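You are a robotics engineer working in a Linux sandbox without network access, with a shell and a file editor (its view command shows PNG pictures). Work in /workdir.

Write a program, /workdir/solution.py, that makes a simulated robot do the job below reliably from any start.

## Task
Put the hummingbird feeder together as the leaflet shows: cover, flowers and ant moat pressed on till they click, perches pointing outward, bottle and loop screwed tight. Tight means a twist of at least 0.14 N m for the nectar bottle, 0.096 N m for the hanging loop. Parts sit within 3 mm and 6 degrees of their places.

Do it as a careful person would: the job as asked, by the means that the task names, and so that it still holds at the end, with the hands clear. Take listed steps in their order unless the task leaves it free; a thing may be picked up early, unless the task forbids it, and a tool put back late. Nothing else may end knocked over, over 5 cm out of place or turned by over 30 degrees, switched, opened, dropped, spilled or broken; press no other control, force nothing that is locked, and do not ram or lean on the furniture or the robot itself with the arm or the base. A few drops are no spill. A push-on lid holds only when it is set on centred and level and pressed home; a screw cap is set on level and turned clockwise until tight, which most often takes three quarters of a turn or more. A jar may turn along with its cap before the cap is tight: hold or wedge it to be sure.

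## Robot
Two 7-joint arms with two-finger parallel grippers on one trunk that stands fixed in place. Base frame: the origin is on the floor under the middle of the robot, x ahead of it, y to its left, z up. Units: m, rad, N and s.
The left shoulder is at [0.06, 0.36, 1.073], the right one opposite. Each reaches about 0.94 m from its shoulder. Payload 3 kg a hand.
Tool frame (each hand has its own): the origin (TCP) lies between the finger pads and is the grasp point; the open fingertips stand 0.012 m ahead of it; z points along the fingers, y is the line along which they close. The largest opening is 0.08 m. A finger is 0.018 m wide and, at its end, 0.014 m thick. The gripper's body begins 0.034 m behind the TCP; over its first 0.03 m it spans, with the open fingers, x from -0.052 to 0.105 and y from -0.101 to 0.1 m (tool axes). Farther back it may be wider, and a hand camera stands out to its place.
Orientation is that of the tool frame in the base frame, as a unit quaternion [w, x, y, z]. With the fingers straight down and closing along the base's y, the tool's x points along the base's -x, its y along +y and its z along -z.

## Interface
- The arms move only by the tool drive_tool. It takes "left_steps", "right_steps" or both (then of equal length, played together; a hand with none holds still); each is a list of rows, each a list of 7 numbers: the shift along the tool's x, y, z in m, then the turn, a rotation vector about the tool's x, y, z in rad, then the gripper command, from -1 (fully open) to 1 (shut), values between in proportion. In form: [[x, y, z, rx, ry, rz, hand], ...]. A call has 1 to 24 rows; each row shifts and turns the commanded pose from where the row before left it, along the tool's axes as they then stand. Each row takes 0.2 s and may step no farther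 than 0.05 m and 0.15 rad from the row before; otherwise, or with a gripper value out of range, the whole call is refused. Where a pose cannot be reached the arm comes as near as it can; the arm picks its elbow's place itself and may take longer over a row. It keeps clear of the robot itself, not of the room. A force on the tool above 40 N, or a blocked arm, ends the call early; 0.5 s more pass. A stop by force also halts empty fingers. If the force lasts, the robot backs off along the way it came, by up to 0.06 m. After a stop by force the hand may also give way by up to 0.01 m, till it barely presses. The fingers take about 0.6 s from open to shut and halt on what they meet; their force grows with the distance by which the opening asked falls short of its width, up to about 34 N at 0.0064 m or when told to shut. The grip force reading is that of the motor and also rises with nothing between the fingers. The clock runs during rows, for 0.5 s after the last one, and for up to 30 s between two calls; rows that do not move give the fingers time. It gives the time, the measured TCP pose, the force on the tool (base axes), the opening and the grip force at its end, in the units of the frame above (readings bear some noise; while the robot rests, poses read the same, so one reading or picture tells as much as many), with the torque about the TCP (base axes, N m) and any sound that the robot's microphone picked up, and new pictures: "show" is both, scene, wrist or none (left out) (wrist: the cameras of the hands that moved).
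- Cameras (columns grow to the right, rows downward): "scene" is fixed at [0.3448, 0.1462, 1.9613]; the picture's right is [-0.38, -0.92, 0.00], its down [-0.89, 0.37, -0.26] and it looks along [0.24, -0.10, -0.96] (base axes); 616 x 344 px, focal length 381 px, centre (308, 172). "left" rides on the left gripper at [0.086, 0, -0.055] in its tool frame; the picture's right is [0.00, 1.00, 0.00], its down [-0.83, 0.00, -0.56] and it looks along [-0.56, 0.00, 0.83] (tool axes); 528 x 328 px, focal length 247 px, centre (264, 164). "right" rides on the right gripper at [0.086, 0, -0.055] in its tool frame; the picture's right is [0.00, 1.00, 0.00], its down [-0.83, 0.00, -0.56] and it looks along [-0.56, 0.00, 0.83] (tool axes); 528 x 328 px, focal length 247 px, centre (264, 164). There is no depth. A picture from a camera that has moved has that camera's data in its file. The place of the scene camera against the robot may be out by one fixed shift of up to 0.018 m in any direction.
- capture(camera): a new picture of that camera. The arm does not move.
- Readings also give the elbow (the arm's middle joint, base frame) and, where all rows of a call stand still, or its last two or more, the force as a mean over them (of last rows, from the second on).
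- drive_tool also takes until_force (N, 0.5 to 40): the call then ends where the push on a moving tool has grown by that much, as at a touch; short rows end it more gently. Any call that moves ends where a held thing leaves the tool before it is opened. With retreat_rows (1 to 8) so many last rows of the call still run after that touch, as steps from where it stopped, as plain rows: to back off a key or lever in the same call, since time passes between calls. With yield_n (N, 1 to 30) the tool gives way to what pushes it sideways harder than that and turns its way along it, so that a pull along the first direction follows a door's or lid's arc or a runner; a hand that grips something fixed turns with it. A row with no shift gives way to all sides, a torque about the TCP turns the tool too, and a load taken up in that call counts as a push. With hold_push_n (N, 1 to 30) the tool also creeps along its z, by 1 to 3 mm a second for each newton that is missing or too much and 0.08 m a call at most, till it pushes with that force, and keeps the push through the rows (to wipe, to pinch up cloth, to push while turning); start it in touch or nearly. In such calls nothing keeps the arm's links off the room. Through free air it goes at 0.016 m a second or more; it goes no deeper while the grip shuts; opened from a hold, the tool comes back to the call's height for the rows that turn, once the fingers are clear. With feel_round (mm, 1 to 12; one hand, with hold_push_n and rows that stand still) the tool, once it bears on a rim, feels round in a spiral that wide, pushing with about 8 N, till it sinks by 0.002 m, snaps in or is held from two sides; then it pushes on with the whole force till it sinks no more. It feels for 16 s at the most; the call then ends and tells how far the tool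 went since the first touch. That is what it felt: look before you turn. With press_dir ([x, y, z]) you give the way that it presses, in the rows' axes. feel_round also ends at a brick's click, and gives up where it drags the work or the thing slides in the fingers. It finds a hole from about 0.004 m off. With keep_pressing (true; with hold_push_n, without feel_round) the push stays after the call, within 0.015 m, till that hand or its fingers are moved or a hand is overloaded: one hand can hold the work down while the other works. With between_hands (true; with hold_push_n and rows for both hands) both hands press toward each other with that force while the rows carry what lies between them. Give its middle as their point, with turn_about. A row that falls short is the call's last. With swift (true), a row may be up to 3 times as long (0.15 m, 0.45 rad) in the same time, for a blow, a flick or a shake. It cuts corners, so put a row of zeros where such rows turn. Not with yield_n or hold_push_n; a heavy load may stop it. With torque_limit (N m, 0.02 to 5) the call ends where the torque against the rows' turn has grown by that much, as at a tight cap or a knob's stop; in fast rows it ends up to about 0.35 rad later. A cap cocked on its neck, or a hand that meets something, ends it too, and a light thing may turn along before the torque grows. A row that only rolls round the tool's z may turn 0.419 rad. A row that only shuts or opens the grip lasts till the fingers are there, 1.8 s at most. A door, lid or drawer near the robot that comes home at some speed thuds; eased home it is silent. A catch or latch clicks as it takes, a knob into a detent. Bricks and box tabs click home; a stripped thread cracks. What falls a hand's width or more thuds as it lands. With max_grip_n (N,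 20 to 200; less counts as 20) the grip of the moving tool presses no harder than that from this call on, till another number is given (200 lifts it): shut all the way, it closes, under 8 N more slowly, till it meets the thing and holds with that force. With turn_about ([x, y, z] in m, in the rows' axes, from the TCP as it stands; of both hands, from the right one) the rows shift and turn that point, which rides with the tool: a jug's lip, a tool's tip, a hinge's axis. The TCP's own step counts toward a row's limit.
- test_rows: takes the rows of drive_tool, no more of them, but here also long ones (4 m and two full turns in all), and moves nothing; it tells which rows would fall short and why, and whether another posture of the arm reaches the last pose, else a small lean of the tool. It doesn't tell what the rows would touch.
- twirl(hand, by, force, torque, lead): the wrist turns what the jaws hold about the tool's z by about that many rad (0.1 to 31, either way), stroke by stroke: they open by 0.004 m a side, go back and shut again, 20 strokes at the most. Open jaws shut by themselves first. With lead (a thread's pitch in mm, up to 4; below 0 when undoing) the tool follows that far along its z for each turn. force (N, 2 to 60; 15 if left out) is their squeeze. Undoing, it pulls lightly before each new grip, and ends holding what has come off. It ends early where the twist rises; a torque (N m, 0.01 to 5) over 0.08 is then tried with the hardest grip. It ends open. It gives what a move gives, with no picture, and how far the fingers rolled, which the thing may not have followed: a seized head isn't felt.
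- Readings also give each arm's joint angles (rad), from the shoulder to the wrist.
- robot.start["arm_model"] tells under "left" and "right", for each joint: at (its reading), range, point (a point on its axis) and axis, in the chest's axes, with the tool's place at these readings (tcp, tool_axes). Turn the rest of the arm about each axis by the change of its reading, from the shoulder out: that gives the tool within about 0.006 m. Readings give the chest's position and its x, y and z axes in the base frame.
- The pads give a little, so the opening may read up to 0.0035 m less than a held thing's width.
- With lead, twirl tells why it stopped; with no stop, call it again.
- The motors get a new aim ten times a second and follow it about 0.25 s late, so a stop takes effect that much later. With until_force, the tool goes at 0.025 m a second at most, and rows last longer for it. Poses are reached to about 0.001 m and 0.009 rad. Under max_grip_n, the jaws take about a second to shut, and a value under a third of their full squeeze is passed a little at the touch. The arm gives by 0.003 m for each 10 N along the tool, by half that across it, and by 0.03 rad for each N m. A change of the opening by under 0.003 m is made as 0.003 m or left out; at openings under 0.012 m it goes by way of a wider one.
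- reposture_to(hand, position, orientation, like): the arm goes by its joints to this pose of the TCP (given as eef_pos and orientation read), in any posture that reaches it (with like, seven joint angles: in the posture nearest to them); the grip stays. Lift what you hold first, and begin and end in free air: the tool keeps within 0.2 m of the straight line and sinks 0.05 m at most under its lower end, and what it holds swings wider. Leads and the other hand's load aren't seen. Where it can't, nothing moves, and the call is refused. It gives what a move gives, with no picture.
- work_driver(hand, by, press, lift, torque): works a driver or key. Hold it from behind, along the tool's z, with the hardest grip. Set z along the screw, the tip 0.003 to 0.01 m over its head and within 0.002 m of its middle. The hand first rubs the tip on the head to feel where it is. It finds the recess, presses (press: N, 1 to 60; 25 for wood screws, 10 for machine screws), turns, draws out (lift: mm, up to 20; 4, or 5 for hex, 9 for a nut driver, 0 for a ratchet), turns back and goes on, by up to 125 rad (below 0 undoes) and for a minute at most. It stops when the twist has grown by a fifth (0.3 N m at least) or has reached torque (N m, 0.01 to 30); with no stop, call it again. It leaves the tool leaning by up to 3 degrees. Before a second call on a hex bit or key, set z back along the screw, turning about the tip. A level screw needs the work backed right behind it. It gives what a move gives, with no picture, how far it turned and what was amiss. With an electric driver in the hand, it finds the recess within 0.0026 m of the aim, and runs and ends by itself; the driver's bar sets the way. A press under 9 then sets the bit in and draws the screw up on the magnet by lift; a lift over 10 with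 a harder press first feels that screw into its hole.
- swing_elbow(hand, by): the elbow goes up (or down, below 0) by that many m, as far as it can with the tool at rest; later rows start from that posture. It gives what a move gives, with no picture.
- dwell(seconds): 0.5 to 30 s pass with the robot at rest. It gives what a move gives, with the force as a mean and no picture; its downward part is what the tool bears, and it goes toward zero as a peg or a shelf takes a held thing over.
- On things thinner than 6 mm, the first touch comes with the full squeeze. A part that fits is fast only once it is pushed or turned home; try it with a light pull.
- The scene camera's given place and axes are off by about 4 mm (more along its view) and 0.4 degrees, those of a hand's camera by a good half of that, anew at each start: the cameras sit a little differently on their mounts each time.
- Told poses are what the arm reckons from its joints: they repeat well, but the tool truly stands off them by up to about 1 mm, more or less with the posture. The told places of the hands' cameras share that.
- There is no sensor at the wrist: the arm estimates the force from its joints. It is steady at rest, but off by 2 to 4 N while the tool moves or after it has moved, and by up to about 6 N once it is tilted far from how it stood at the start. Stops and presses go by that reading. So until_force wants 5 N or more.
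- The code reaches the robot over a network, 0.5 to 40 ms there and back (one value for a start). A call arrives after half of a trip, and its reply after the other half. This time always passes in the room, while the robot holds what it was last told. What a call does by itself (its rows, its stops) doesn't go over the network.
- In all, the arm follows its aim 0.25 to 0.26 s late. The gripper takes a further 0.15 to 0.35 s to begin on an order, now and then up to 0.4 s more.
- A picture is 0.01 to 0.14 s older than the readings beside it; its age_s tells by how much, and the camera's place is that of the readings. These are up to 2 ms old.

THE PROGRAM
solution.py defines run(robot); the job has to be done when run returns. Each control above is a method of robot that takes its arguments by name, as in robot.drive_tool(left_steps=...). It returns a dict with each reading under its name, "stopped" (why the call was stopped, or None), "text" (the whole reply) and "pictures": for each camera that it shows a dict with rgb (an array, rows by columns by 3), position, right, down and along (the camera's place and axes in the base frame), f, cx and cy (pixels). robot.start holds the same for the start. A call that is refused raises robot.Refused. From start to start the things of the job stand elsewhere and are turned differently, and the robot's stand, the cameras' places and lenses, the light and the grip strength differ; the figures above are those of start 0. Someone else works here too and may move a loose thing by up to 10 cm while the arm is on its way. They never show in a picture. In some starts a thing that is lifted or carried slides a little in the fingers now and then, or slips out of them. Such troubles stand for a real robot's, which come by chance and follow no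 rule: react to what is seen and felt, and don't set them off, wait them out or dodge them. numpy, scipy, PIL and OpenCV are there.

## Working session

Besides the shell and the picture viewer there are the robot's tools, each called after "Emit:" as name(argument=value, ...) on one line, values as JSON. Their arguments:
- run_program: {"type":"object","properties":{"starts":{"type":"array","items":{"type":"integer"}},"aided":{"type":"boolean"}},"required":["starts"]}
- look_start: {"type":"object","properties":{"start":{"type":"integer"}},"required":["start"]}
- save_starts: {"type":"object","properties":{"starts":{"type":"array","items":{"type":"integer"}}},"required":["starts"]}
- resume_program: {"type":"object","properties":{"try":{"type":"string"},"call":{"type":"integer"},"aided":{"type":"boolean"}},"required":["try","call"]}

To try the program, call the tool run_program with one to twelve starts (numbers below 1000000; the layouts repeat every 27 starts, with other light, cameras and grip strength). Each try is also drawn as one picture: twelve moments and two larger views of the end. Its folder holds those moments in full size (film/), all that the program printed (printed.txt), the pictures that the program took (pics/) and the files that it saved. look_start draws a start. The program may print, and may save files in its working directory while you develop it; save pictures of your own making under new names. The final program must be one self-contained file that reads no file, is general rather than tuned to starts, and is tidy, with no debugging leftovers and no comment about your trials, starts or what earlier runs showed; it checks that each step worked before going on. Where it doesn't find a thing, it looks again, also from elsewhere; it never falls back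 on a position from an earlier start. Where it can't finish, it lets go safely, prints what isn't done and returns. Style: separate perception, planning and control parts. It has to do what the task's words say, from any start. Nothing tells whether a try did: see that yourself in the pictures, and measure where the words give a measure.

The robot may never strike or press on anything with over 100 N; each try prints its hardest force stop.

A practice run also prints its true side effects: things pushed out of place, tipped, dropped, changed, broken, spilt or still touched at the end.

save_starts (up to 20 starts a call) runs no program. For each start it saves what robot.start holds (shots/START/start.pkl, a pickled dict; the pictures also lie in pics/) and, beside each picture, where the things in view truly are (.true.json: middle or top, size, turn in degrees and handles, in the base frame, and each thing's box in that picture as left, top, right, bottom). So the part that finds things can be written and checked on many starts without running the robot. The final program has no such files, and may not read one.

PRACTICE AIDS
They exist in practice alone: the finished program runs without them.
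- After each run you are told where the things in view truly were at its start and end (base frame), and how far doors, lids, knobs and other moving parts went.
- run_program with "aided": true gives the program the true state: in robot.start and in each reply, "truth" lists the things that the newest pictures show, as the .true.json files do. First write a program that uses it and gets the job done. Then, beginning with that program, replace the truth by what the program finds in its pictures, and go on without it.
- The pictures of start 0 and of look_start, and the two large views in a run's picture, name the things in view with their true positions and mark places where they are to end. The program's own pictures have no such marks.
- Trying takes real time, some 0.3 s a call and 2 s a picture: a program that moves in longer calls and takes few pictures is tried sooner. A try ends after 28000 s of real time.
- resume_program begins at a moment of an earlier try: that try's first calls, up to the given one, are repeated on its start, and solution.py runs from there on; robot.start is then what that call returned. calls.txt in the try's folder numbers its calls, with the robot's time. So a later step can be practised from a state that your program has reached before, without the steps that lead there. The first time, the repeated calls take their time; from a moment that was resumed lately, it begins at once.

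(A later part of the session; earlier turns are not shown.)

```bash
cd /workdir/dev; sed -n 1,360p src/20_perception.py
```

```text
# ======================================================================================
# Perception
# ======================================================================================

class Trouble(Exception):
    """A step that cannot be done as things stand."""


class View:
    """A picture of a hand camera, with the pose of the camera and of the fingers in it."""

    def __init__(self, rgb, focal, centre, camera, fingers):
        self.rgb, self.focal, self.camera, self.fingers = rgb, focal, camera, fingers
        self.centre = np.array(centre) - 0.5
        self.white = np.median(rgb[::4, ::4].reshape(-1, 3), axis=0)

    @property
    def eye(self):
        return self.camera[:3, 3]

    def local(self, points):
        return (points - self.eye) @ self.camera[:3, :3]

    def project(self, points):
        local = self.local(points)
        return local[..., :2] / np.maximum(local[..., 2:], 0.005) * self.focal + self.centre

    def rays(self, pixels):
        return np.c_[(pixels - self.centre) / self.focal, np.ones(len(pixels))] @ self.camera[:3, :3].T

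    def at_height(self, pixels, height):
        rays = self.rays(pixels)
        return self.eye + rays * ((height - self.eye[2]) / np.minimum(rays[:, 2:], -1e-3))

    def shows(self, pixels, border=2):
        return ((pixels >= border) & (pixels < np.array(self.rgb.shape[1::-1]) - 1 - border)).all(axis=-1)

    def mask(self, shapes, grow=0):
        return fill(self.rgb.shape[:2], [self.project(shape) for shape in shapes], grow)

    @cached_property
    def finger_mask(self):
        return self.mask(self.fingers, grow=2)

    def balance_on(self, top):
        """Takes the colour of the top as white."""
        pixels = self.project(top.free_points)
        pixels = pixels[self.shows(pixels)].round().astype(int)
        pixels = pixels[~self.finger_mask[pixels[:, 1], pixels[:, 0]]]
        colours = self.rgb[pixels[:, 1], pixels[:, 0]].astype(float)
        colours = colours[colours.min(axis=1, initial=255) > 0.55 * colours.max(axis=1, initial=0)]
        if len(colours) > 30:
            self.white = np.median(colours, axis=0)
            self.__dict__.pop("balanced", None)

    @cached_property
    def balanced(self):
        return cv2.GaussianBlur(self.rgb.astype(np.float32), (0, 0), 0.6) / np.maximum(self.white, 1).astype(np.float32)


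def fill(size, polygons, grow=0):
    """The mask of the convex hulls of some sets of pixels."""
    mask = np.zeros(size, np.uint8)
    for pixels in polygons:
        corners = np.round(np.clip(pixels, -8000, 8000) * 16).astype(np.int32)
        cv2.fillConvexPoly(mask, cv2.convexHull(corners), 1, cv2.LINE_8, 4)
    if grow:
        mask = cv2.dilate(mask, disc(grow))
    return mask.astype(bool)


def disc(radius):
    return cv2.getStructuringElement(cv2.MORPH_ELLIPSE, (2 * radius + 1,) * 2)


def sample(image, pixels):
    pixels = pixels.astype(np.float32)
    return cv2.remap(image, pixels[..., 0], pixels[..., 1], cv2.INTER_LINEAR, borderMode=cv2.BORDER_REPLICATE)


def contrast(colours, colour):
    """A measure that is higher on a thing of this colour than beside it."""
    r, g, b = np.moveaxis(colours, -1, 0)
    if colour == "black":
        return -colours.max(axis=-1)
    return {"red": r - g, "yellow": g - b, "green": 0.5 * g - r, "clear": 2.5 * b - 1.5 * r}[colour]


def hue_maps(image):
    """For red, yellow and green: from -1 where the image is not of that colour to 1 where it is."""
    r, g, b = cv2.split(image)
    redness, yellowness = (r - g) / (r + g + 0.08), (g - b) / (g + b + 0.08)
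    maps = {"red": redness - 0.40, "green": -redness - 0.14,
            "yellow": np.minimum(yellowness - 0.33, 0.16 - np.abs(redness - 0.08))}
    return {colour: np.clip(value / 0.07, -1, 1) for colour, value in maps.items()}


# ---------------------------------------------------------------- the top and the leaflet

LEAFLET_WIDTH, LEAFLET_HEIGHT = 0.42, 0.27


class Top:
    """The top of the dresser: a level rectangle with a wall behind it and the leaflet on it."""

    WALL_GAP = 0.012

    def __init__(self, pose, depth, width, leaflet):
        self.pose = pose                    # at the front right corner, x to the back, y to the left
        self.size = np.array([depth, width])
        self.leaflet = leaflet              # the corners of the sheet, foot first

    @property
    def height(self):
        return self.pose[2, 3]

    def local(self, points):
        return (points - self.pose[:3, 3]) @ self.pose[:3, :3]

    def inset(self, points):
        """How far points lie within the edges."""
        local = self.local(points)[..., :2]
        return np.minimum(local, self.size - local).min(axis=-1)

    def leaflet_gap(self, points):
        """How far points lie from the part of the top that the leaflet stands over."""
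        corners, local = self.local(self.leaflet)[:, :2], self.local(points)[..., :2]
        return np.linalg.norm(local - np.clip(local, corners.min(axis=0), corners.max(axis=0)), axis=-1)

    def grid(self, step):
        xs, ys = (np.arange(step, size, step) for size in self.size)
        return moved(self.pose, box(xs, ys, (0,)))

    @cached_property
    def free_points(self):
        points = self.grid(0.01)
        return points[self.leaflet_gap(points) > 0.01]

    @cached_property
    def leaflet_cloud(self):
        """Points on the sheet, on the plate that it stands on and about the prop behind its middle."""
        foot_a, foot_b, head_b, head_a = self.leaflet
        sheet = np.linspace(np.linspace(foot_a, foot_b, 43), np.linspace(head_a, head_b, 43), 34)
        plate = sheet * (1, 1, 0) + (self.height + 0.002) * Z
        prop = np.linspace(plate, sheet, 16)[:, :, 8:-8]
        return np.vstack([points.reshape(-1, 3) for points in (sheet, plate, prop[:, :, [0, -1]], prop[:, -1])])


def find_top_height(views):
    """The height at which the yellow and green specks of different views fall on each other."""
    specks = []
    for view in views:
        maps = hue_maps(view.balanced)
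        mask = ((maps["yellow"] > 0) | (maps["green"] > 0)) & ~view.finger_mask
        _, _, stats, centres = cv2.connectedComponentsWithStats(mask.astype(np.uint8))
        specks.append(centres[1:][stats[1:, cv2.CC_STAT_AREA] > 25])
    heights = np.arange(0.5, min(view.eye[2] for view in views) - 0.15, 0.002)
    votes = np.zeros(len(heights))
    for k, height in enumerate(heights):
        points = [view.at_height(pixels, height) for view, pixels in zip(views, specks)]
        for a, b in itertools.combinations(points, 2):
            votes[k] += np.exp(-((a[:, None] - b) ** 2).sum(axis=2) / 0.006 ** 2).sum()
    if votes.max() < 5:
        raise Trouble("the parts are not in sight")
    return heights[votes.argmax()] - 0.010


def triangulate_marks(views):
    """Points in space whose marks are recognised in two views."""
    finder, matcher = cv2.SIFT_create(contrastThreshold=0.02), cv2.BFMatcher()
    marks = [finder.detectAndCompute(cv2.cvtColor(view.rgb, cv2.COLOR_RGB2GRAY), (~view.finger_mask).astype(np.uint8))
             for view in views]
    points = [np.zeros((0, 3))]
    for (a, (keys_a, codes_a)), (b, (keys_b, codes_b)) in itertools.combinations(zip(views, marks), 2):
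        if min(len(keys_a), len(keys_b)) < 3 or np.linalg.norm(a.eye - b.eye) < 0.08:
            continue
        pairs = [m for m, second in matcher.knnMatch(codes_a, codes_b, 2) if m.distance < 0.8 * second.distance]
        if not pairs:
            continue
        rays_a = a.rays(np.array([keys_a[m.queryIdx].pt for m in pairs]))
        rays_b = b.rays(np.array([keys_b[m.trainIdx].pt for m in pairs]))
        across = np.cross(rays_a, rays_b)
        size = np.maximum((across ** 2).sum(axis=1), 1e-9)
        depth = (np.cross(b.eye - a.eye, rays_b) * across).sum(axis=1) / size
        miss = np.abs(across @ (b.eye - a.eye)) / np.sqrt(size)
        points.append((a.eye + rays_a * depth[:, None])[(miss < 0.006) & (depth > 0.1) & (depth < 1)])
    return np.vstack(points)


def brightness(views, points, hiding=()):
    """For each view the logarithm of the blue channel at a grid of points; not a number where they are unseen."""
    layers = []
    for view in views:
        pixels = view.project(points)
        hidden = sample((view.finger_mask | view.mask(hiding)).astype(np.float32), pixels) > 0
        layers.append(np.where(view.shows(pixels) & ~hidden, np.log(sample(view.balanced[..., 2], pixels) + 0.05), np.nan))
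    return np.array(layers)


def fall_profile(layers, axis):
    """The mean fall of brightness along an axis of the grid, across each of its inner lines."""
    fall = np.moveaxis(layers, axis + 1, 0)
    fall = np.clip(fall[:-2] - fall[2:], -0.6, 0.6)
    return np.nansum(fall, axis=(1, 2)) / (np.isfinite(fall).sum(axis=(1, 2)) + 40)


def find_leaflet(views, height):
    """The corners of the leaning sheet, a little oversize. It lies in the plane that holds the most marks."""
    points = triangulate_marks(views)
    points = points[points[:, 2] > height + 0.025]
    best = np.zeros(len(points), bool)
    for a, b, c in np.random.default_rng(0).choice(points, (400, 3)) if len(points) else ():
        normal = unit(np.cross(b - a, c - a))
        near = np.abs((points - a) @ normal) < 0.006
        if 0.2 < abs(normal[2]) < 0.9 and near.sum() > best.sum():
            best = near
    if best.sum() < 20:
        raise Trouble("the leaflet is not in sight")
    middle = points[best].mean(axis=0)
    normal = np.linalg.svd(points[best] - middle, full_matrices=False)[2][2]
    across = unit(np.cross(Z, normal))
    upward = np.cross(normal, across)
    middle = middle + upward * (height - middle[2]) / upward[2]
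    sideways, slope = np.arange(-0.45, 0.45, 0.004), LEAFLET_HEIGHT / upward[2]
    points = middle + sideways[:, None, None] * across + np.linspace(0.1, 0.9, 30)[:, None] * slope * upward
    falls = np.abs(fall_profile(brightness(views, points), 0))
    span = round(LEAFLET_WIDTH / 0.004)
    falls = np.convolve(falls, np.ones(3), "same")
    side = sideways[(falls[:-span] + falls[span:]).argmax() + 1]
    return np.array([middle + (side + s) * across + u * upward for s, u in (
        (-0.004, 0), (LEAFLET_WIDTH + 0.004, 0), (LEAFLET_WIDTH + 0.004, slope), (-0.004, slope))])


def find_top(views):
    """The top, whose edges are the first steps to the dark band on the way out from its middle."""
    height = find_top_height(views)
    leaflet = find_leaflet(views, height)
    foot = leaflet[:2].mean(axis=0)
    step, xs, ys = 0.003, np.arange(-0.5, 0.5, 0.003), np.arange(-1.0, 1.0, 0.003)

    def steps(yaw):
        points = moved(frame(foot) @ turn(Z, yaw), box(xs, ys, (0,)))
        return brightness(views, points.reshape(len(xs), len(ys), 3), [leaflet])

    def edge(falls, places, start, way):
        order = np.arange(len(falls))[::way]
        order = order[(places[order + 1] - start) * way > 0]
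        strong = way * falls[order] > 0.5 * (way * falls[order]).max()
        first = order[strong.argmax():][:4]
        return places[first[(way * falls[first]).argmax()] + 1]

    lean = azimuth(leaflet[3] - leaflet[0])
    near = np.abs(ys - np.clip(ys, -0.4, 0.1)) == 0
    yaw = max(lean + np.arange(-3, 3.1, 1.0), key=lambda a: -fall_profile(steps(a)[:, :, near], 0).min())
    layers = steps(yaw)
    front = edge(fall_profile(layers[:, :, near], 0), xs, -0.02, -1)
    falls = fall_profile(layers[:, (xs > front + 0.01) & (xs < -0.01)], 1)
    right, left = edge(falls, ys, 0, -1), edge(falls, ys, 0, 1)
    back = edge(fall_profile(layers[:, :, (ys > right + 0.01) & (ys < left - 0.01)], 0), xs, 0.05, 1)
    pose = frame(foot) @ turn(Z, yaw) @ frame((front, right, 0))
    return Top(pose, back - front + step, left - right, leaflet)


# ---------------------------------------------------------------- finding parts on the top

Match = namedtuple("Match", "score area seen shift")
Sighting = namedtuple("Sighting", "kind pose score quality weight")


class Plan:
    """A view thrown onto the plane of the top, with a map for each colour. Unseen ground counts as 0."""

    STEP, BORDER = 0.0015, 0.12

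    def __init__(self, view, top, hiding=()):
        self.view, self.top = view, top
        xs, ys = (np.arange(-self.BORDER, size + self.BORDER, self.STEP) for size in top.size)
        points = moved(top.pose, np.stack(np.meshgrid(xs, ys, [0.0]), axis=-1)[:, :, 0])
        pixels = view.project(points)
        hidden = view.finger_mask | view.mask([top.leaflet, *hiding], grow=2)
        self.seen = view.shows(pixels) & (sample(hidden.astype(np.float32), pixels) == 0)
        self.on_top = self.seen & (top.inset(points) > 0.003)
        image = sample(view.balanced, pixels)
        self.maps = {colour: cv2.dilate(value, np.ones((3, 3))) for colour, value in hue_maps(image).items()}
        coloured = cv2.dilate(np.maximum.reduce(list(self.maps.values())), disc(1)) > 0
        light = np.where(self.on_top, image.max(axis=2), 0)
        ground = cv2.morphologyEx(light, cv2.MORPH_CLOSE, np.ones((31, 31), np.uint8))
        self.maps["black"] = np.clip((0.55 - light / (ground + 0.01)) / 0.1, -1, 1) * (self.on_top & ~coloured)
        self.maps["clear"] = self._clear_map(image, coloured)
        self.maps = {colour: (value * self.seen).astype(np.float32) for colour, value in self.maps.items()}

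    def _clear_map(self, image, coloured):
        """The bottle is bluer than the ground about it."""
        r, _, b = cv2.split(cv2.GaussianBlur(image, (0, 0), 1.5))
        blue = (b - r) / (b + r + 0.08)
        weight = (self.on_top & ~coloured & (b > 0.4)).astype(np.float32)
        ground = 0
        for _ in range(3):
            ground = cv2.blur(blue * weight, (161, 161)) / (cv2.blur(weight, (161, 161)) + 1e-4)
            weight *= blue - ground < 0.02
        return np.where(coloured, -0.3, np.clip((blue - ground - 0.02) / 0.02, -1, 1))

    def cells(self, points):
        """Where points appear in the plan."""
        eye = self.view.eye
        scale = (self.top.height - eye[2]) / np.minimum(points[:, 2:] - eye[2], -0.005)
        return (self.top.local(eye + (points - eye) * scale)[:, :2] + self.BORDER) / self.STEP

    def point(self, cell, height):
        ground = moved(self.top.pose, np.append(np.asarray(cell) * self.STEP - self.BORDER, 0))
        return ground + (self.view.eye - ground) * height / (self.view.eye[2] - self.top.height)

    def cover(self, parts, grow=0):
        return fill(self.seen.shape, [self.cells(solid.points) for part in parts for solid in part.solids()], grow)

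    def match(self, parts, slack):
        """How well parts agree with the maps at their best shift within the slack."""
        solids = [solid for part in parts for solid in part.solids() if solid.colour in self.maps]
        solids.sort(key=lambda solid: solid.points.mean(axis=0) @ (Z + 0.02 * (self.view.eye - parts[0].position)))
        cells = [self.cells(solid.points) for solid in solids]
        low = np.floor(np.vstack(cells).min(axis=0)).astype(int) - 4
        size = np.ceil(np.vstack(cells).max(axis=0)).astype(int) - low + 5
        if size.max() > 400:
            return Match(0, 1, 0, np.zeros(3))
        labels, colours = np.zeros(size[::-1], np.uint8), sorted({solid.colour for solid in solids})
        for solid, corners in zip(solids, cells):
            labels[fill(labels.shape, [corners - low])] = colours.index(solid.colour) + 1
        surround = cv2.dilate(labels, disc(4)) > cv2.dilate(labels, disc(1)) * 255.0
        slack = round(slack / self.STEP)
        score = seen = 0
        for label, colour in enumerate(colours, 1):
            stencil = (labels == label).astype(np.float32)
            image = window(self.maps[colour], low - slack, size + 2 * slack)
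            emphasis = 3 if colour != parts[0].kind.colour and len(parts) == 1 else 1
            score = score + emphasis * cv2.matchTemplate(image, stencil, cv2.TM_CCORR)
            score = score - cv2.matchTemplate(np.maximum(image, 0), surround.astype(np.float32), cv2.TM_CCORR)
            seen = seen + cv2.matchTemplate((image != 0).astype(np.float32), stencil, cv2.TM_CCORR)
        row, column = np.unravel_index(score.argmax(), score.shape)
        rise = np.mean([solid.points[:, 2].mean() for solid in solids]) - self.top.height
        shift = self.point((column, row), rise) - self.point((slack, slack), rise)
        return Match(float(score[row, column]), np.count_nonzero(labels), float(seen[row, column]), shift)

    def blot_out(self, parts):
        """Takes parts that are accounted for out of the maps."""
        covered = self.cover(parts, grow=2)
        for value in self.maps.values():
            value[covered] = np.minimum(value[covered], -0.3)

    def patches(self, colour):
        """The points of the top under the patches of a colour."""
        mask = (self.maps[colour] > 0).astype(np.uint8)
        if colour == "clear":
            mask = cv2.morphologyEx(cv2.morphologyEx(mask, cv2.MORPH_CLOSE, disc(3)), cv2.MORPH_OPEN, disc(6))
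        count, labels, _, centres = cv2.connectedComponentsWithStats(cv2.dilate(mask, disc(2)))
        areas = np.bincount(labels.ravel(), mask.ravel(), count) * self.STEP ** 2
        least, height = {"red": (20e-4, 0.014), "clear": (12e-4, 0.028), "green": (6e-4, 0.012),
                         "yellow": (1.5e-4, 0.009), "black": (1.2e-4, 0.007)}[colour]
        points = [self.point(centre, height) - height * Z for centre, area in zip(centres[1:], areas[1:]) if area > least]
        return [point for point in points if self.top.inset(point) > -0.01]
```

```bash
cd /workdir/dev; sed -n 360,700p src/20_perception.py
```

```text
    def identify(self, parts, spot, slack, span):
        """The best sighting near a spot of some parts that belong together, turned within a span."""
        origin = parts[0].spot

        def attempt(angle):
            motion = frame(spot) @ turn(Z, angle) @ frame(-origin)
            match = self.match([Part(part.kind, motion @ part.pose) for part in parts], slack)
            return match.score, angle, match, shifted(motion @ parts[0].pose, match.shift)

        step = min(20 if len(parts) == 1 else 10, span / 8)
        best = max(map(attempt, np.arange(-span / 2, span / 2, step) if span else [0]), key=lambda item: item[0])
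        if span:
            best = max(best, *map(attempt, best[1] + step * np.array([-0.5, -0.25, 0.25, 0.5])), key=lambda item: item[0])
        score, _, match, pose = best
        weight = score / match.area / np.linalg.norm(pose[:3, 3] - self.view.eye) ** 0.5
        return Sighting(parts[0].kind, pose, score, score / max(match.seen, 0.5 * match.area), weight)

    def sightings(self):
        """The parts that the view shows."""
        found = []
        for colour in ("red", "green", "yellow", "black", "clear"):
            for spot in self.patches(colour):
                sighting = max((self.identify([Part(kind, kind.rest)], spot, 0.008 + 0.35 * kind.radius, kind.symmetry)
                                for kind in KINDS if kind.colour == colour), key=lambda item: item.score)
                part = Part(sighting.kind, sighting.pose)
                if sighting.quality > 0.2 and colour == "clear":
                    support = fit_outlines([self.view], [part], [], part.footing, reaches=(5, 3, 2)).support
                    sighting = sighting._replace(weight=sighting.weight * (2 * support) ** 2)
                if sighting.quality > 0.2:
                    found.append(sighting)
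                    self.blot_out([part])
        return found


def window(image, low, size):
    """A cut-out of an image, zero beyond its borders."""
    shift = np.array([[1, 0, -low[0]], [0, 1, -low[1]]], np.float32)
    return cv2.warpAffine(image, shift, tuple(int(n) for n in size), flags=cv2.INTER_NEAREST)


def merge(sightings, wanted):
    """Parts from the sightings of several views: of each kind up to the wanted number, the best supported first."""
    groups = []
    for sighting in sorted(sightings, key=lambda item: -item.weight):
        spot = Part(sighting.kind, sighting.pose).middle
        near = [group for centre, group in groups if group[0].kind.colour == sighting.kind.colour
                and apart(centre, spot) < max(0.02, 0.7 * sighting.kind.radius)]
        if near:
            near[0].append(sighting)
        else:
            groups.append((spot, [sighting]))
    votes = []
    for _, group in groups:
        kind = max(KINDS, key=lambda kind: sum(item.weight ** 3 for item in group if item.kind is kind))
        votes.append((sum(item.weight for item in group), next(item for item in group if item.kind is kind)))
    votes.sort(key=lambda vote: -vote[0])
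    return [Part(kind, item.pose) for kind, count in wanted.items()
            for item in [item for vote, item in votes if item.kind is kind and vote > 1][:count]]


# ---------------------------------------------------------------- measuring a pose from outlines

Fit = namedtuple("Fit", "motion mount support points")

ON_TOP = (0.01, 0.01, 0, 0, 0, 0.3)     # how far a pose may be off: along x, y, z and about them (rad)
EDGE_BIAS = 0.2                         # how far blur may move all edges in or out, in pixels


def outline(view, solids):
    """Samples of the sharp outlines that no other of the solids covers: points, pixels, normals, colours."""
    samples, normals, offsets, starts = [], [], [], [0]
    for index, solid in enumerate(solids):
        pixels = view.project(solid.points)
        order = cv2.convexHull(pixels.astype(np.float32), returnPoints=False)[:, 0]
        corners, points = pixels[order], solid.points[order]
        sides = np.roll(corners, -1, axis=0) - corners
        lengths = np.maximum(np.linalg.norm(sides, axis=1), 1e-9)
        outward = sides[:, ::-1] * (1, -1) / lengths[:, None]
        normals.append(outward)
        offsets.append((corners * outward).sum(axis=1))
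        starts.append(starts[-1] + len(corners))
        if solid.sharp:
            ends = np.cumsum(lengths)
            along = np.arange(0.7, ends[-1], max(1.5, ends[-1] / 300))
            k = np.searchsorted(ends, along)
            share = (1 - (ends[k] - along) / lengths[k])[:, None]
            samples.append((points[k] + (np.roll(points, -1, axis=0) - points)[k] * share, outward[k],
                            np.full(len(k), index)))
    points, outward, owner = (np.concatenate(column) for column in zip(*samples))
    pixels = view.project(points)
    free = view.shows(pixels, 3)
    for gap in (0.2, 2.0):
        outside = np.maximum.reduceat((pixels + gap * outward) @ np.vstack(normals).T - np.concatenate(offsets),
                                      starts[:-1], axis=1) > 0
        outside[np.arange(len(owner)), owner] = True
        free &= outside.all(axis=1)
    return points[free], pixels[free], outward[free]


def clutter(view, others, colour):
    """For each pixel the height up to which an outline of this colour cannot be trusted there."""
    heights = np.zeros(view.rgb.shape[:2], np.float32)
    solids = [(np.inf if solid.colour == colour else solid.points[:, 2].max(), solid.points)
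              for part in others if view.local(part.position)[2] > 0 for solid in part.solids()]
    for height, points in sorted(solids, key=lambda item: item[0]):
        corners = np.round(np.clip(view.project(points), -8000, 8000)).astype(np.int32)
        cv2.fillConvexPoly(heights, cv2.convexHull(corners), min(float(height), 9.0))
    return np.where(view.finger_mask, 9.0, cv2.dilate(heights, disc(2)))


def find_edges(view, colour, pixels, outward, reach):
    """Along each normal, the offset and the strength of the nearest strong step down in contrast."""
    along = np.arange(-reach - 1, reach + 1.01, 0.5)
    lines = pixels[:, None] + outward[:, None] * along[:, None]
    sideways = outward[:, None, ::-1] * (0.7, -0.7)
    profiles = sum(contrast(sample(view.balanced, lines + k * sideways), colour) for k in (-1, 0, 1)) / 3
    fall, places = profiles[:, :-3] - profiles[:, 3:], (along[:-3] + along[3:]) / 2
    k = (fall * np.exp(-0.5 * (places / (1.2 * reach)) ** 2)).argmax(axis=1).clip(1, len(places) - 2)
    before, peak, after = (fall[np.arange(len(k)), k + step] for step in (-1, 0, 1))
    fine = np.clip(0.5 * (before - after) / np.minimum(before - 2 * peak + after, -1e-6), -1, 1)
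    return places[k] + 0.5 * fine, np.where(peak >= 0.8 * np.maximum(before, after), peak, 0)


def fit_outlines(views, parts, others, pivot, spread=ON_TOP, reaches=(8, 5, 3, 2, 2), mount_spread=(0,) * 6):
    """The rigid motion that lays the parts' outlines on the edges in the views.

    The spreads tell how far the parts (in the pivot's frame) and the camera's mount may be off.
    Support is the share of the outlines that lies on an edge afterwards.
    """
    solids = [solid for part in parts for solid in part.solids()]
    colours = sorted({solid.colour for solid in solids if solid.sharp})
    limits = {(view, colour): clutter(view, list(others) + [part for part in parts if part.kind.colour != colour
                                                            and len(parts) > 1], colour)
              for view in views for colour in colours}
    spreads, state = np.array([*spread, *mount_spread, EDGE_BIAS], float), np.zeros(13)
    cameras = [view.camera for view in views]
    support = count = 0
    for reach in (*reaches, None):
        motion = pivot @ frame(state[:3], rotation(state[3:6])) @ inverse(pivot)
        mount = frame(state[6:9], rotation(state[9:12]))
        rows, offsets, strengths = [np.zeros((0, 13))], [np.zeros(0)], [np.zeros(0)]
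        for view, camera in zip(views, cameras):
            view.camera = camera @ mount
            for colour in colours:
                points, pixels, outward = outline(view, [solid._replace(points=moved(motion, solid.points))
                                                         for solid in solids if solid.colour == colour])
                column, row = pixels.round().astype(int).T
                keep = limits[view, colour][row, column] < points[:, 2] + 0.001
                points, pixels, outward = points[keep], pixels[keep], outward[keep]
                if not len(points):
                    continue
                offset, strength = find_edges(view, colour, pixels, outward, reach or 2)
                local = view.local(points)
                slope = np.c_[outward, -(outward * local[:, :2]).sum(axis=1) / local[:, 2]] * view.focal / local[:, 2:]
                pull = slope @ view.camera[:3, :3].T
                lever = points - moved(motion, pivot[:3, 3])
                rows.append(np.c_[pull @ pivot[:3, :3], np.cross(lever, pull) @ pivot[:3, :3],
                                  -slope, -np.cross(local, slope), np.ones(len(points))])
                offsets.append(offset - state[12])
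                strengths.append(strength / max(0.3 * np.percentile(strength, 75), 0.025))
            view.camera = camera
        rows, offsets, found = np.vstack(rows) * spreads, np.concatenate(offsets), np.concatenate(strengths) > 1
        count, support = len(found), np.sum(found & (np.abs(offsets) < 0.9)) / max(len(found), 1)
        if reach is None or found.sum() < 8:
            break
        rows, offsets, step = rows[found], offsets[found], np.zeros(13)
        prior = state / np.maximum(spreads, 1e-12)
        for scale in (reach / 2, reach / 4, reach / 5):
            weights = 0.5 / (1 + ((offsets - rows @ step) / scale) ** 2)
            step = np.linalg.solve(rows.T * weights @ rows + np.eye(13), rows.T * weights @ offsets - prior)
        state += step * spreads
    return Fit(motion, mount, support, count)


def match_closely(plan, model, spot, others):
    """The share of its outline that a view supports, and the part like the model that lies near a spot."""
    kind = model.kind
    sighting = plan.identify([model], spot, 0.018, kind.symmetry)
    first, matches = Part(kind, sighting.pose), []
    rolls = kind is TIPPED_FLOWER       # it may lie on any of its petals
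    angles = range(0, 360, 30 if rolls else 180 if kind is LOOP else 360)
    for angle, spin in itertools.product(angles, (0, 24, 48) if rolls else (0,)):
        level = turned(first.pose, angle, first.spot)
        guess = Part(kind, level @ turn(Z, spin))
        pivot = frame(guess.middle, Part(kind, level).footing[:3, :3])
        fit = fit_outlines([plan.view], [guess], others, pivot, (0.01, 0.01, 0, 0.4 * rolls, 0, 0.3))
        pose = fit.motion @ guess.pose
        if rolls:
            pose = shifted(turned(level, azimuth(pose[:3, 2]) - azimuth(level[:3, 2])), (pose - level)[:3, 3] * (X + Y))
        matches.append((fit.support * (sighting.quality > 0.15), Part(kind, pose)))
    return max(matches, key=lambda item: item[0])


def find_peg_turn(views, cover, others, turns):
    """Of some turns of the cover, the one that lays its pegs' outlines on the sharpest steps of shading."""
    pegs = np.array(around(PEG, 4))
    scores = np.zeros(len(turns))
    for view in views:
        shade = np.log(view.balanced[..., 0] + 0.05)
        hidden = clutter(view, others, None) > cover.position[2] + 0.012
        hidden |= view.mask([cover.solids()[2].points], grow=2)
        for k, angle in enumerate(turns):
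            solids = [Solid(moved(turned(cover.pose, angle), peg), "red") for peg in pegs]
            _, pixels, outward = outline(view, solids)
            column, row = pixels.round().astype(int).T
            lines = (pixels[:, None] + outward[:, None] * np.array([[-0.9], [0.9]]))[~hidden[row, column]]
            if len(lines):
                steps = np.convolve(np.diff(sample(shade, lines))[:, 0], np.ones(3) / 3, "same")
                scores[k] += np.minimum(np.abs(steps), 0.2).sum() / math.sqrt(len(lines) + 20)
    near = np.abs(turns - turns[scores.argmax()]) < 2.1
    weights = np.maximum(scores - 0.85 * scores.max(), 0) * near
    return float(weights @ turns / max(weights.sum(), 1e-9)), scores.max() / max(np.median(scores), 1e-9)


def measure_held(view, part, tool, others):
    """The pose of a part between the fingers: about as it was gripped, or else as it has slid down since."""
    pivot = frame(tool[:3, 3]) @ turn(Z, azimuth(tool[:3, 0]))
    fit = fit_outlines([view], [part], others, pivot, (0.0007, 0.0005, 0.0005, 0.004, 0.01, 0.04), (5, 3, 2, 2))
    if fit.support < 0.5 and fit.points > 70:
        for slide in (0.003, 0.007, 0.011):
            slid = fit_outlines([view], [Part(part.kind, raised(part.pose, -slide))], others, pivot,
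                                (0.001, 0.0005, 0.002, 0.004, 0.06, 0.04), (8, 5, 3, 2, 2))
            if slid.support > max(fit.support + 0.1, 0.55):
                fit = slid._replace(motion=slid.motion @ frame(-slide * Z))
        if fit.support < 0.25:
            raise Trouble(f"the {part.kind.name} has shifted between the fingers")
    return fit.motion @ part.pose if fit.support > 0.4 else part.pose


# ---------------------------------------------------------------- keeping track of the parts

class Scene:
    """What is known of the top and of the parts on it."""

    def __init__(self, top):
        self.top = top
        self.loose = []
        self.feeder = []    # the parts that are in place, the base first
        self.site = None    # where the feeder is to stand

    def others(self, *parts):
        return [part for part in self.loose + self.feeder if part not in parts]

    def fitted(self, *kinds):
        return [part for part in self.feeder if part.kind in kinds]

    def lying(self, kind):
        return [part for part in self.loose if part.kind.proper is kind]

    def count_in(self, part):
        self.loose.remove(part)
        self.feeder.append(part)

    def move_feeder(self, motion):
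        for part in self.feeder:
            part.pose = motion @ part.pose
        self.site = self.feeder[0].position

    def take_stock(self, views):
        """Finds the feeder and all loose parts in views from above."""
        for view in views:
            view.balance_on(self.top)
        plans = [Plan(view, self.top) for view in views]
        if self.feeder:
            sighting = max((plan.identify(self.feeder, spot, 0.03, 90) for plan in plans
                            for spot in [self.site, *plan.patches("red")]), key=lambda item: item.weight)
            self.move_feeder(sighting.pose @ inverse(self.feeder[0].pose))
            for plan in plans:
                plan.blot_out(self.feeder)
        latest = self.feeder[1:][-1:]   # it may have come off again
        wanted = {kind: kind.count - len(set(self.fitted(kind)) - set(latest)) for kind in KINDS}
        self.loose = merge([sighting for plan in plans for sighting in plan.sightings()], wanted)
        if latest and len(self.lying(latest[0].kind)) == wanted[latest[0].kind]:
            self.feeder.pop()
        if missing := [kind.name for kind in KINDS if len(self.lying(kind) + self.fitted(kind)) < kind.count]:
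            raise Trouble(f"not in sight: {', '.join(missing)}")

    def measure(self, view, part):
        """Measures the pose of a lying part from close by, and corrects the places of its neighbours."""
        others = self.others(part)
        plan = Plan(view, self.top, [solid.points for fitted in self.feeder for solid in fitted.solids()])
        for other in self.loose:
            if other is not part and apart(other.middle, part.middle) < 0.2:
                match = plan.match([other], 0.012)
                if match.seen > 0.8 * match.area and match.score > 0.4 * match.area and np.linalg.norm(match.shift) > 0.002:
                    other.pose = shifted(other.pose, match.shift)
        support, found = match_closely(plan, part, part.spot, others)
        for kind in part.kind.variants:
            if kind is not part.kind and support < 0.85:
                rival_support, rival = match_closely(plan, Part(kind, kind.rest), part.spot, others)
                if rival_support > max(support + 0.12, 0.55):
                    support, found = rival_support, rival
        if support < (0.3 if part.kind is BOTTLE else 0.45):
            raise Trouble(f"the {part.kind.name} is not where it was")
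        part.kind, part.pose = found.kind, found.pose
        if part.kind is COVER:
            part.pose = turned(part.pose, find_peg_turn([view], part, others, np.arange(-45.0, 45.0))[0])

    def measure_feeder(self, view, guide, held=()):
        """Measures where the feeder stands, going by one of its parts; tells by how much it has turned."""
        base, before = self.feeder[0], self.feeder[0].pose
        if guide.kind in (BASE, COVER):
            plan = Plan(view, self.top, [solid.points for part in held for solid in part.solids()])
            sighting = plan.identify(self.feeder, base.position, 0.012, 60)
            motion = sighting.pose @ inverse(before)
            if sighting.quality > 0.3 and not within(before, sighting.pose, 0.003, 4):
                self.move_feeder(motion)
            parts, spread = self.fitted(BASE, COVER, FLOWER), (0.003, 0.003, 0, 0, 0, 0.05)
        else:
            parts, spread = [guide], (0.003, 0.003, 0.0003, 0, 0, 0)
        fit = fit_outlines([view], parts, self.others(*parts), guide.pose, spread)
        if fit.points > 30:
            if fit.support < 0.3:
                self.move_feeder(before @ inverse(base.pose))
                raise Trouble("the feeder is not where it was")
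            self.move_feeder(fit.motion)
        return azimuth((base.pose @ inverse(before))[:3, 0])

    def confirm(self, view, part):
        """Checks that a part stands in the feeder as it should, and measures how it is turned there."""
        self.measure_feeder(view, self.fitted(JOINTS[part.kind].onto)[0] if part.kind in JOINTS else part)
        others = self.others(part)
        fit = fit_outlines([view], [part], others, part.pose, (0.001, 0.001, 0.0005, 0, 0, 0.1), (5, 3, 2, 2))
        if fit.points > 30 and fit.support < 0.3:
            raise Trouble(f"the {part.kind.name} is not seen in its place")
        if part.kind is COVER:
            part.pose = turned(part.pose, find_peg_turn([view], part, others, np.arange(-12, 12, 0.5))[0])
        elif part.kind in (PERCH, FLOWER, LOOP):
            part.pose = turned(part.pose, azimuth(fit.motion[:3, 0]))
```

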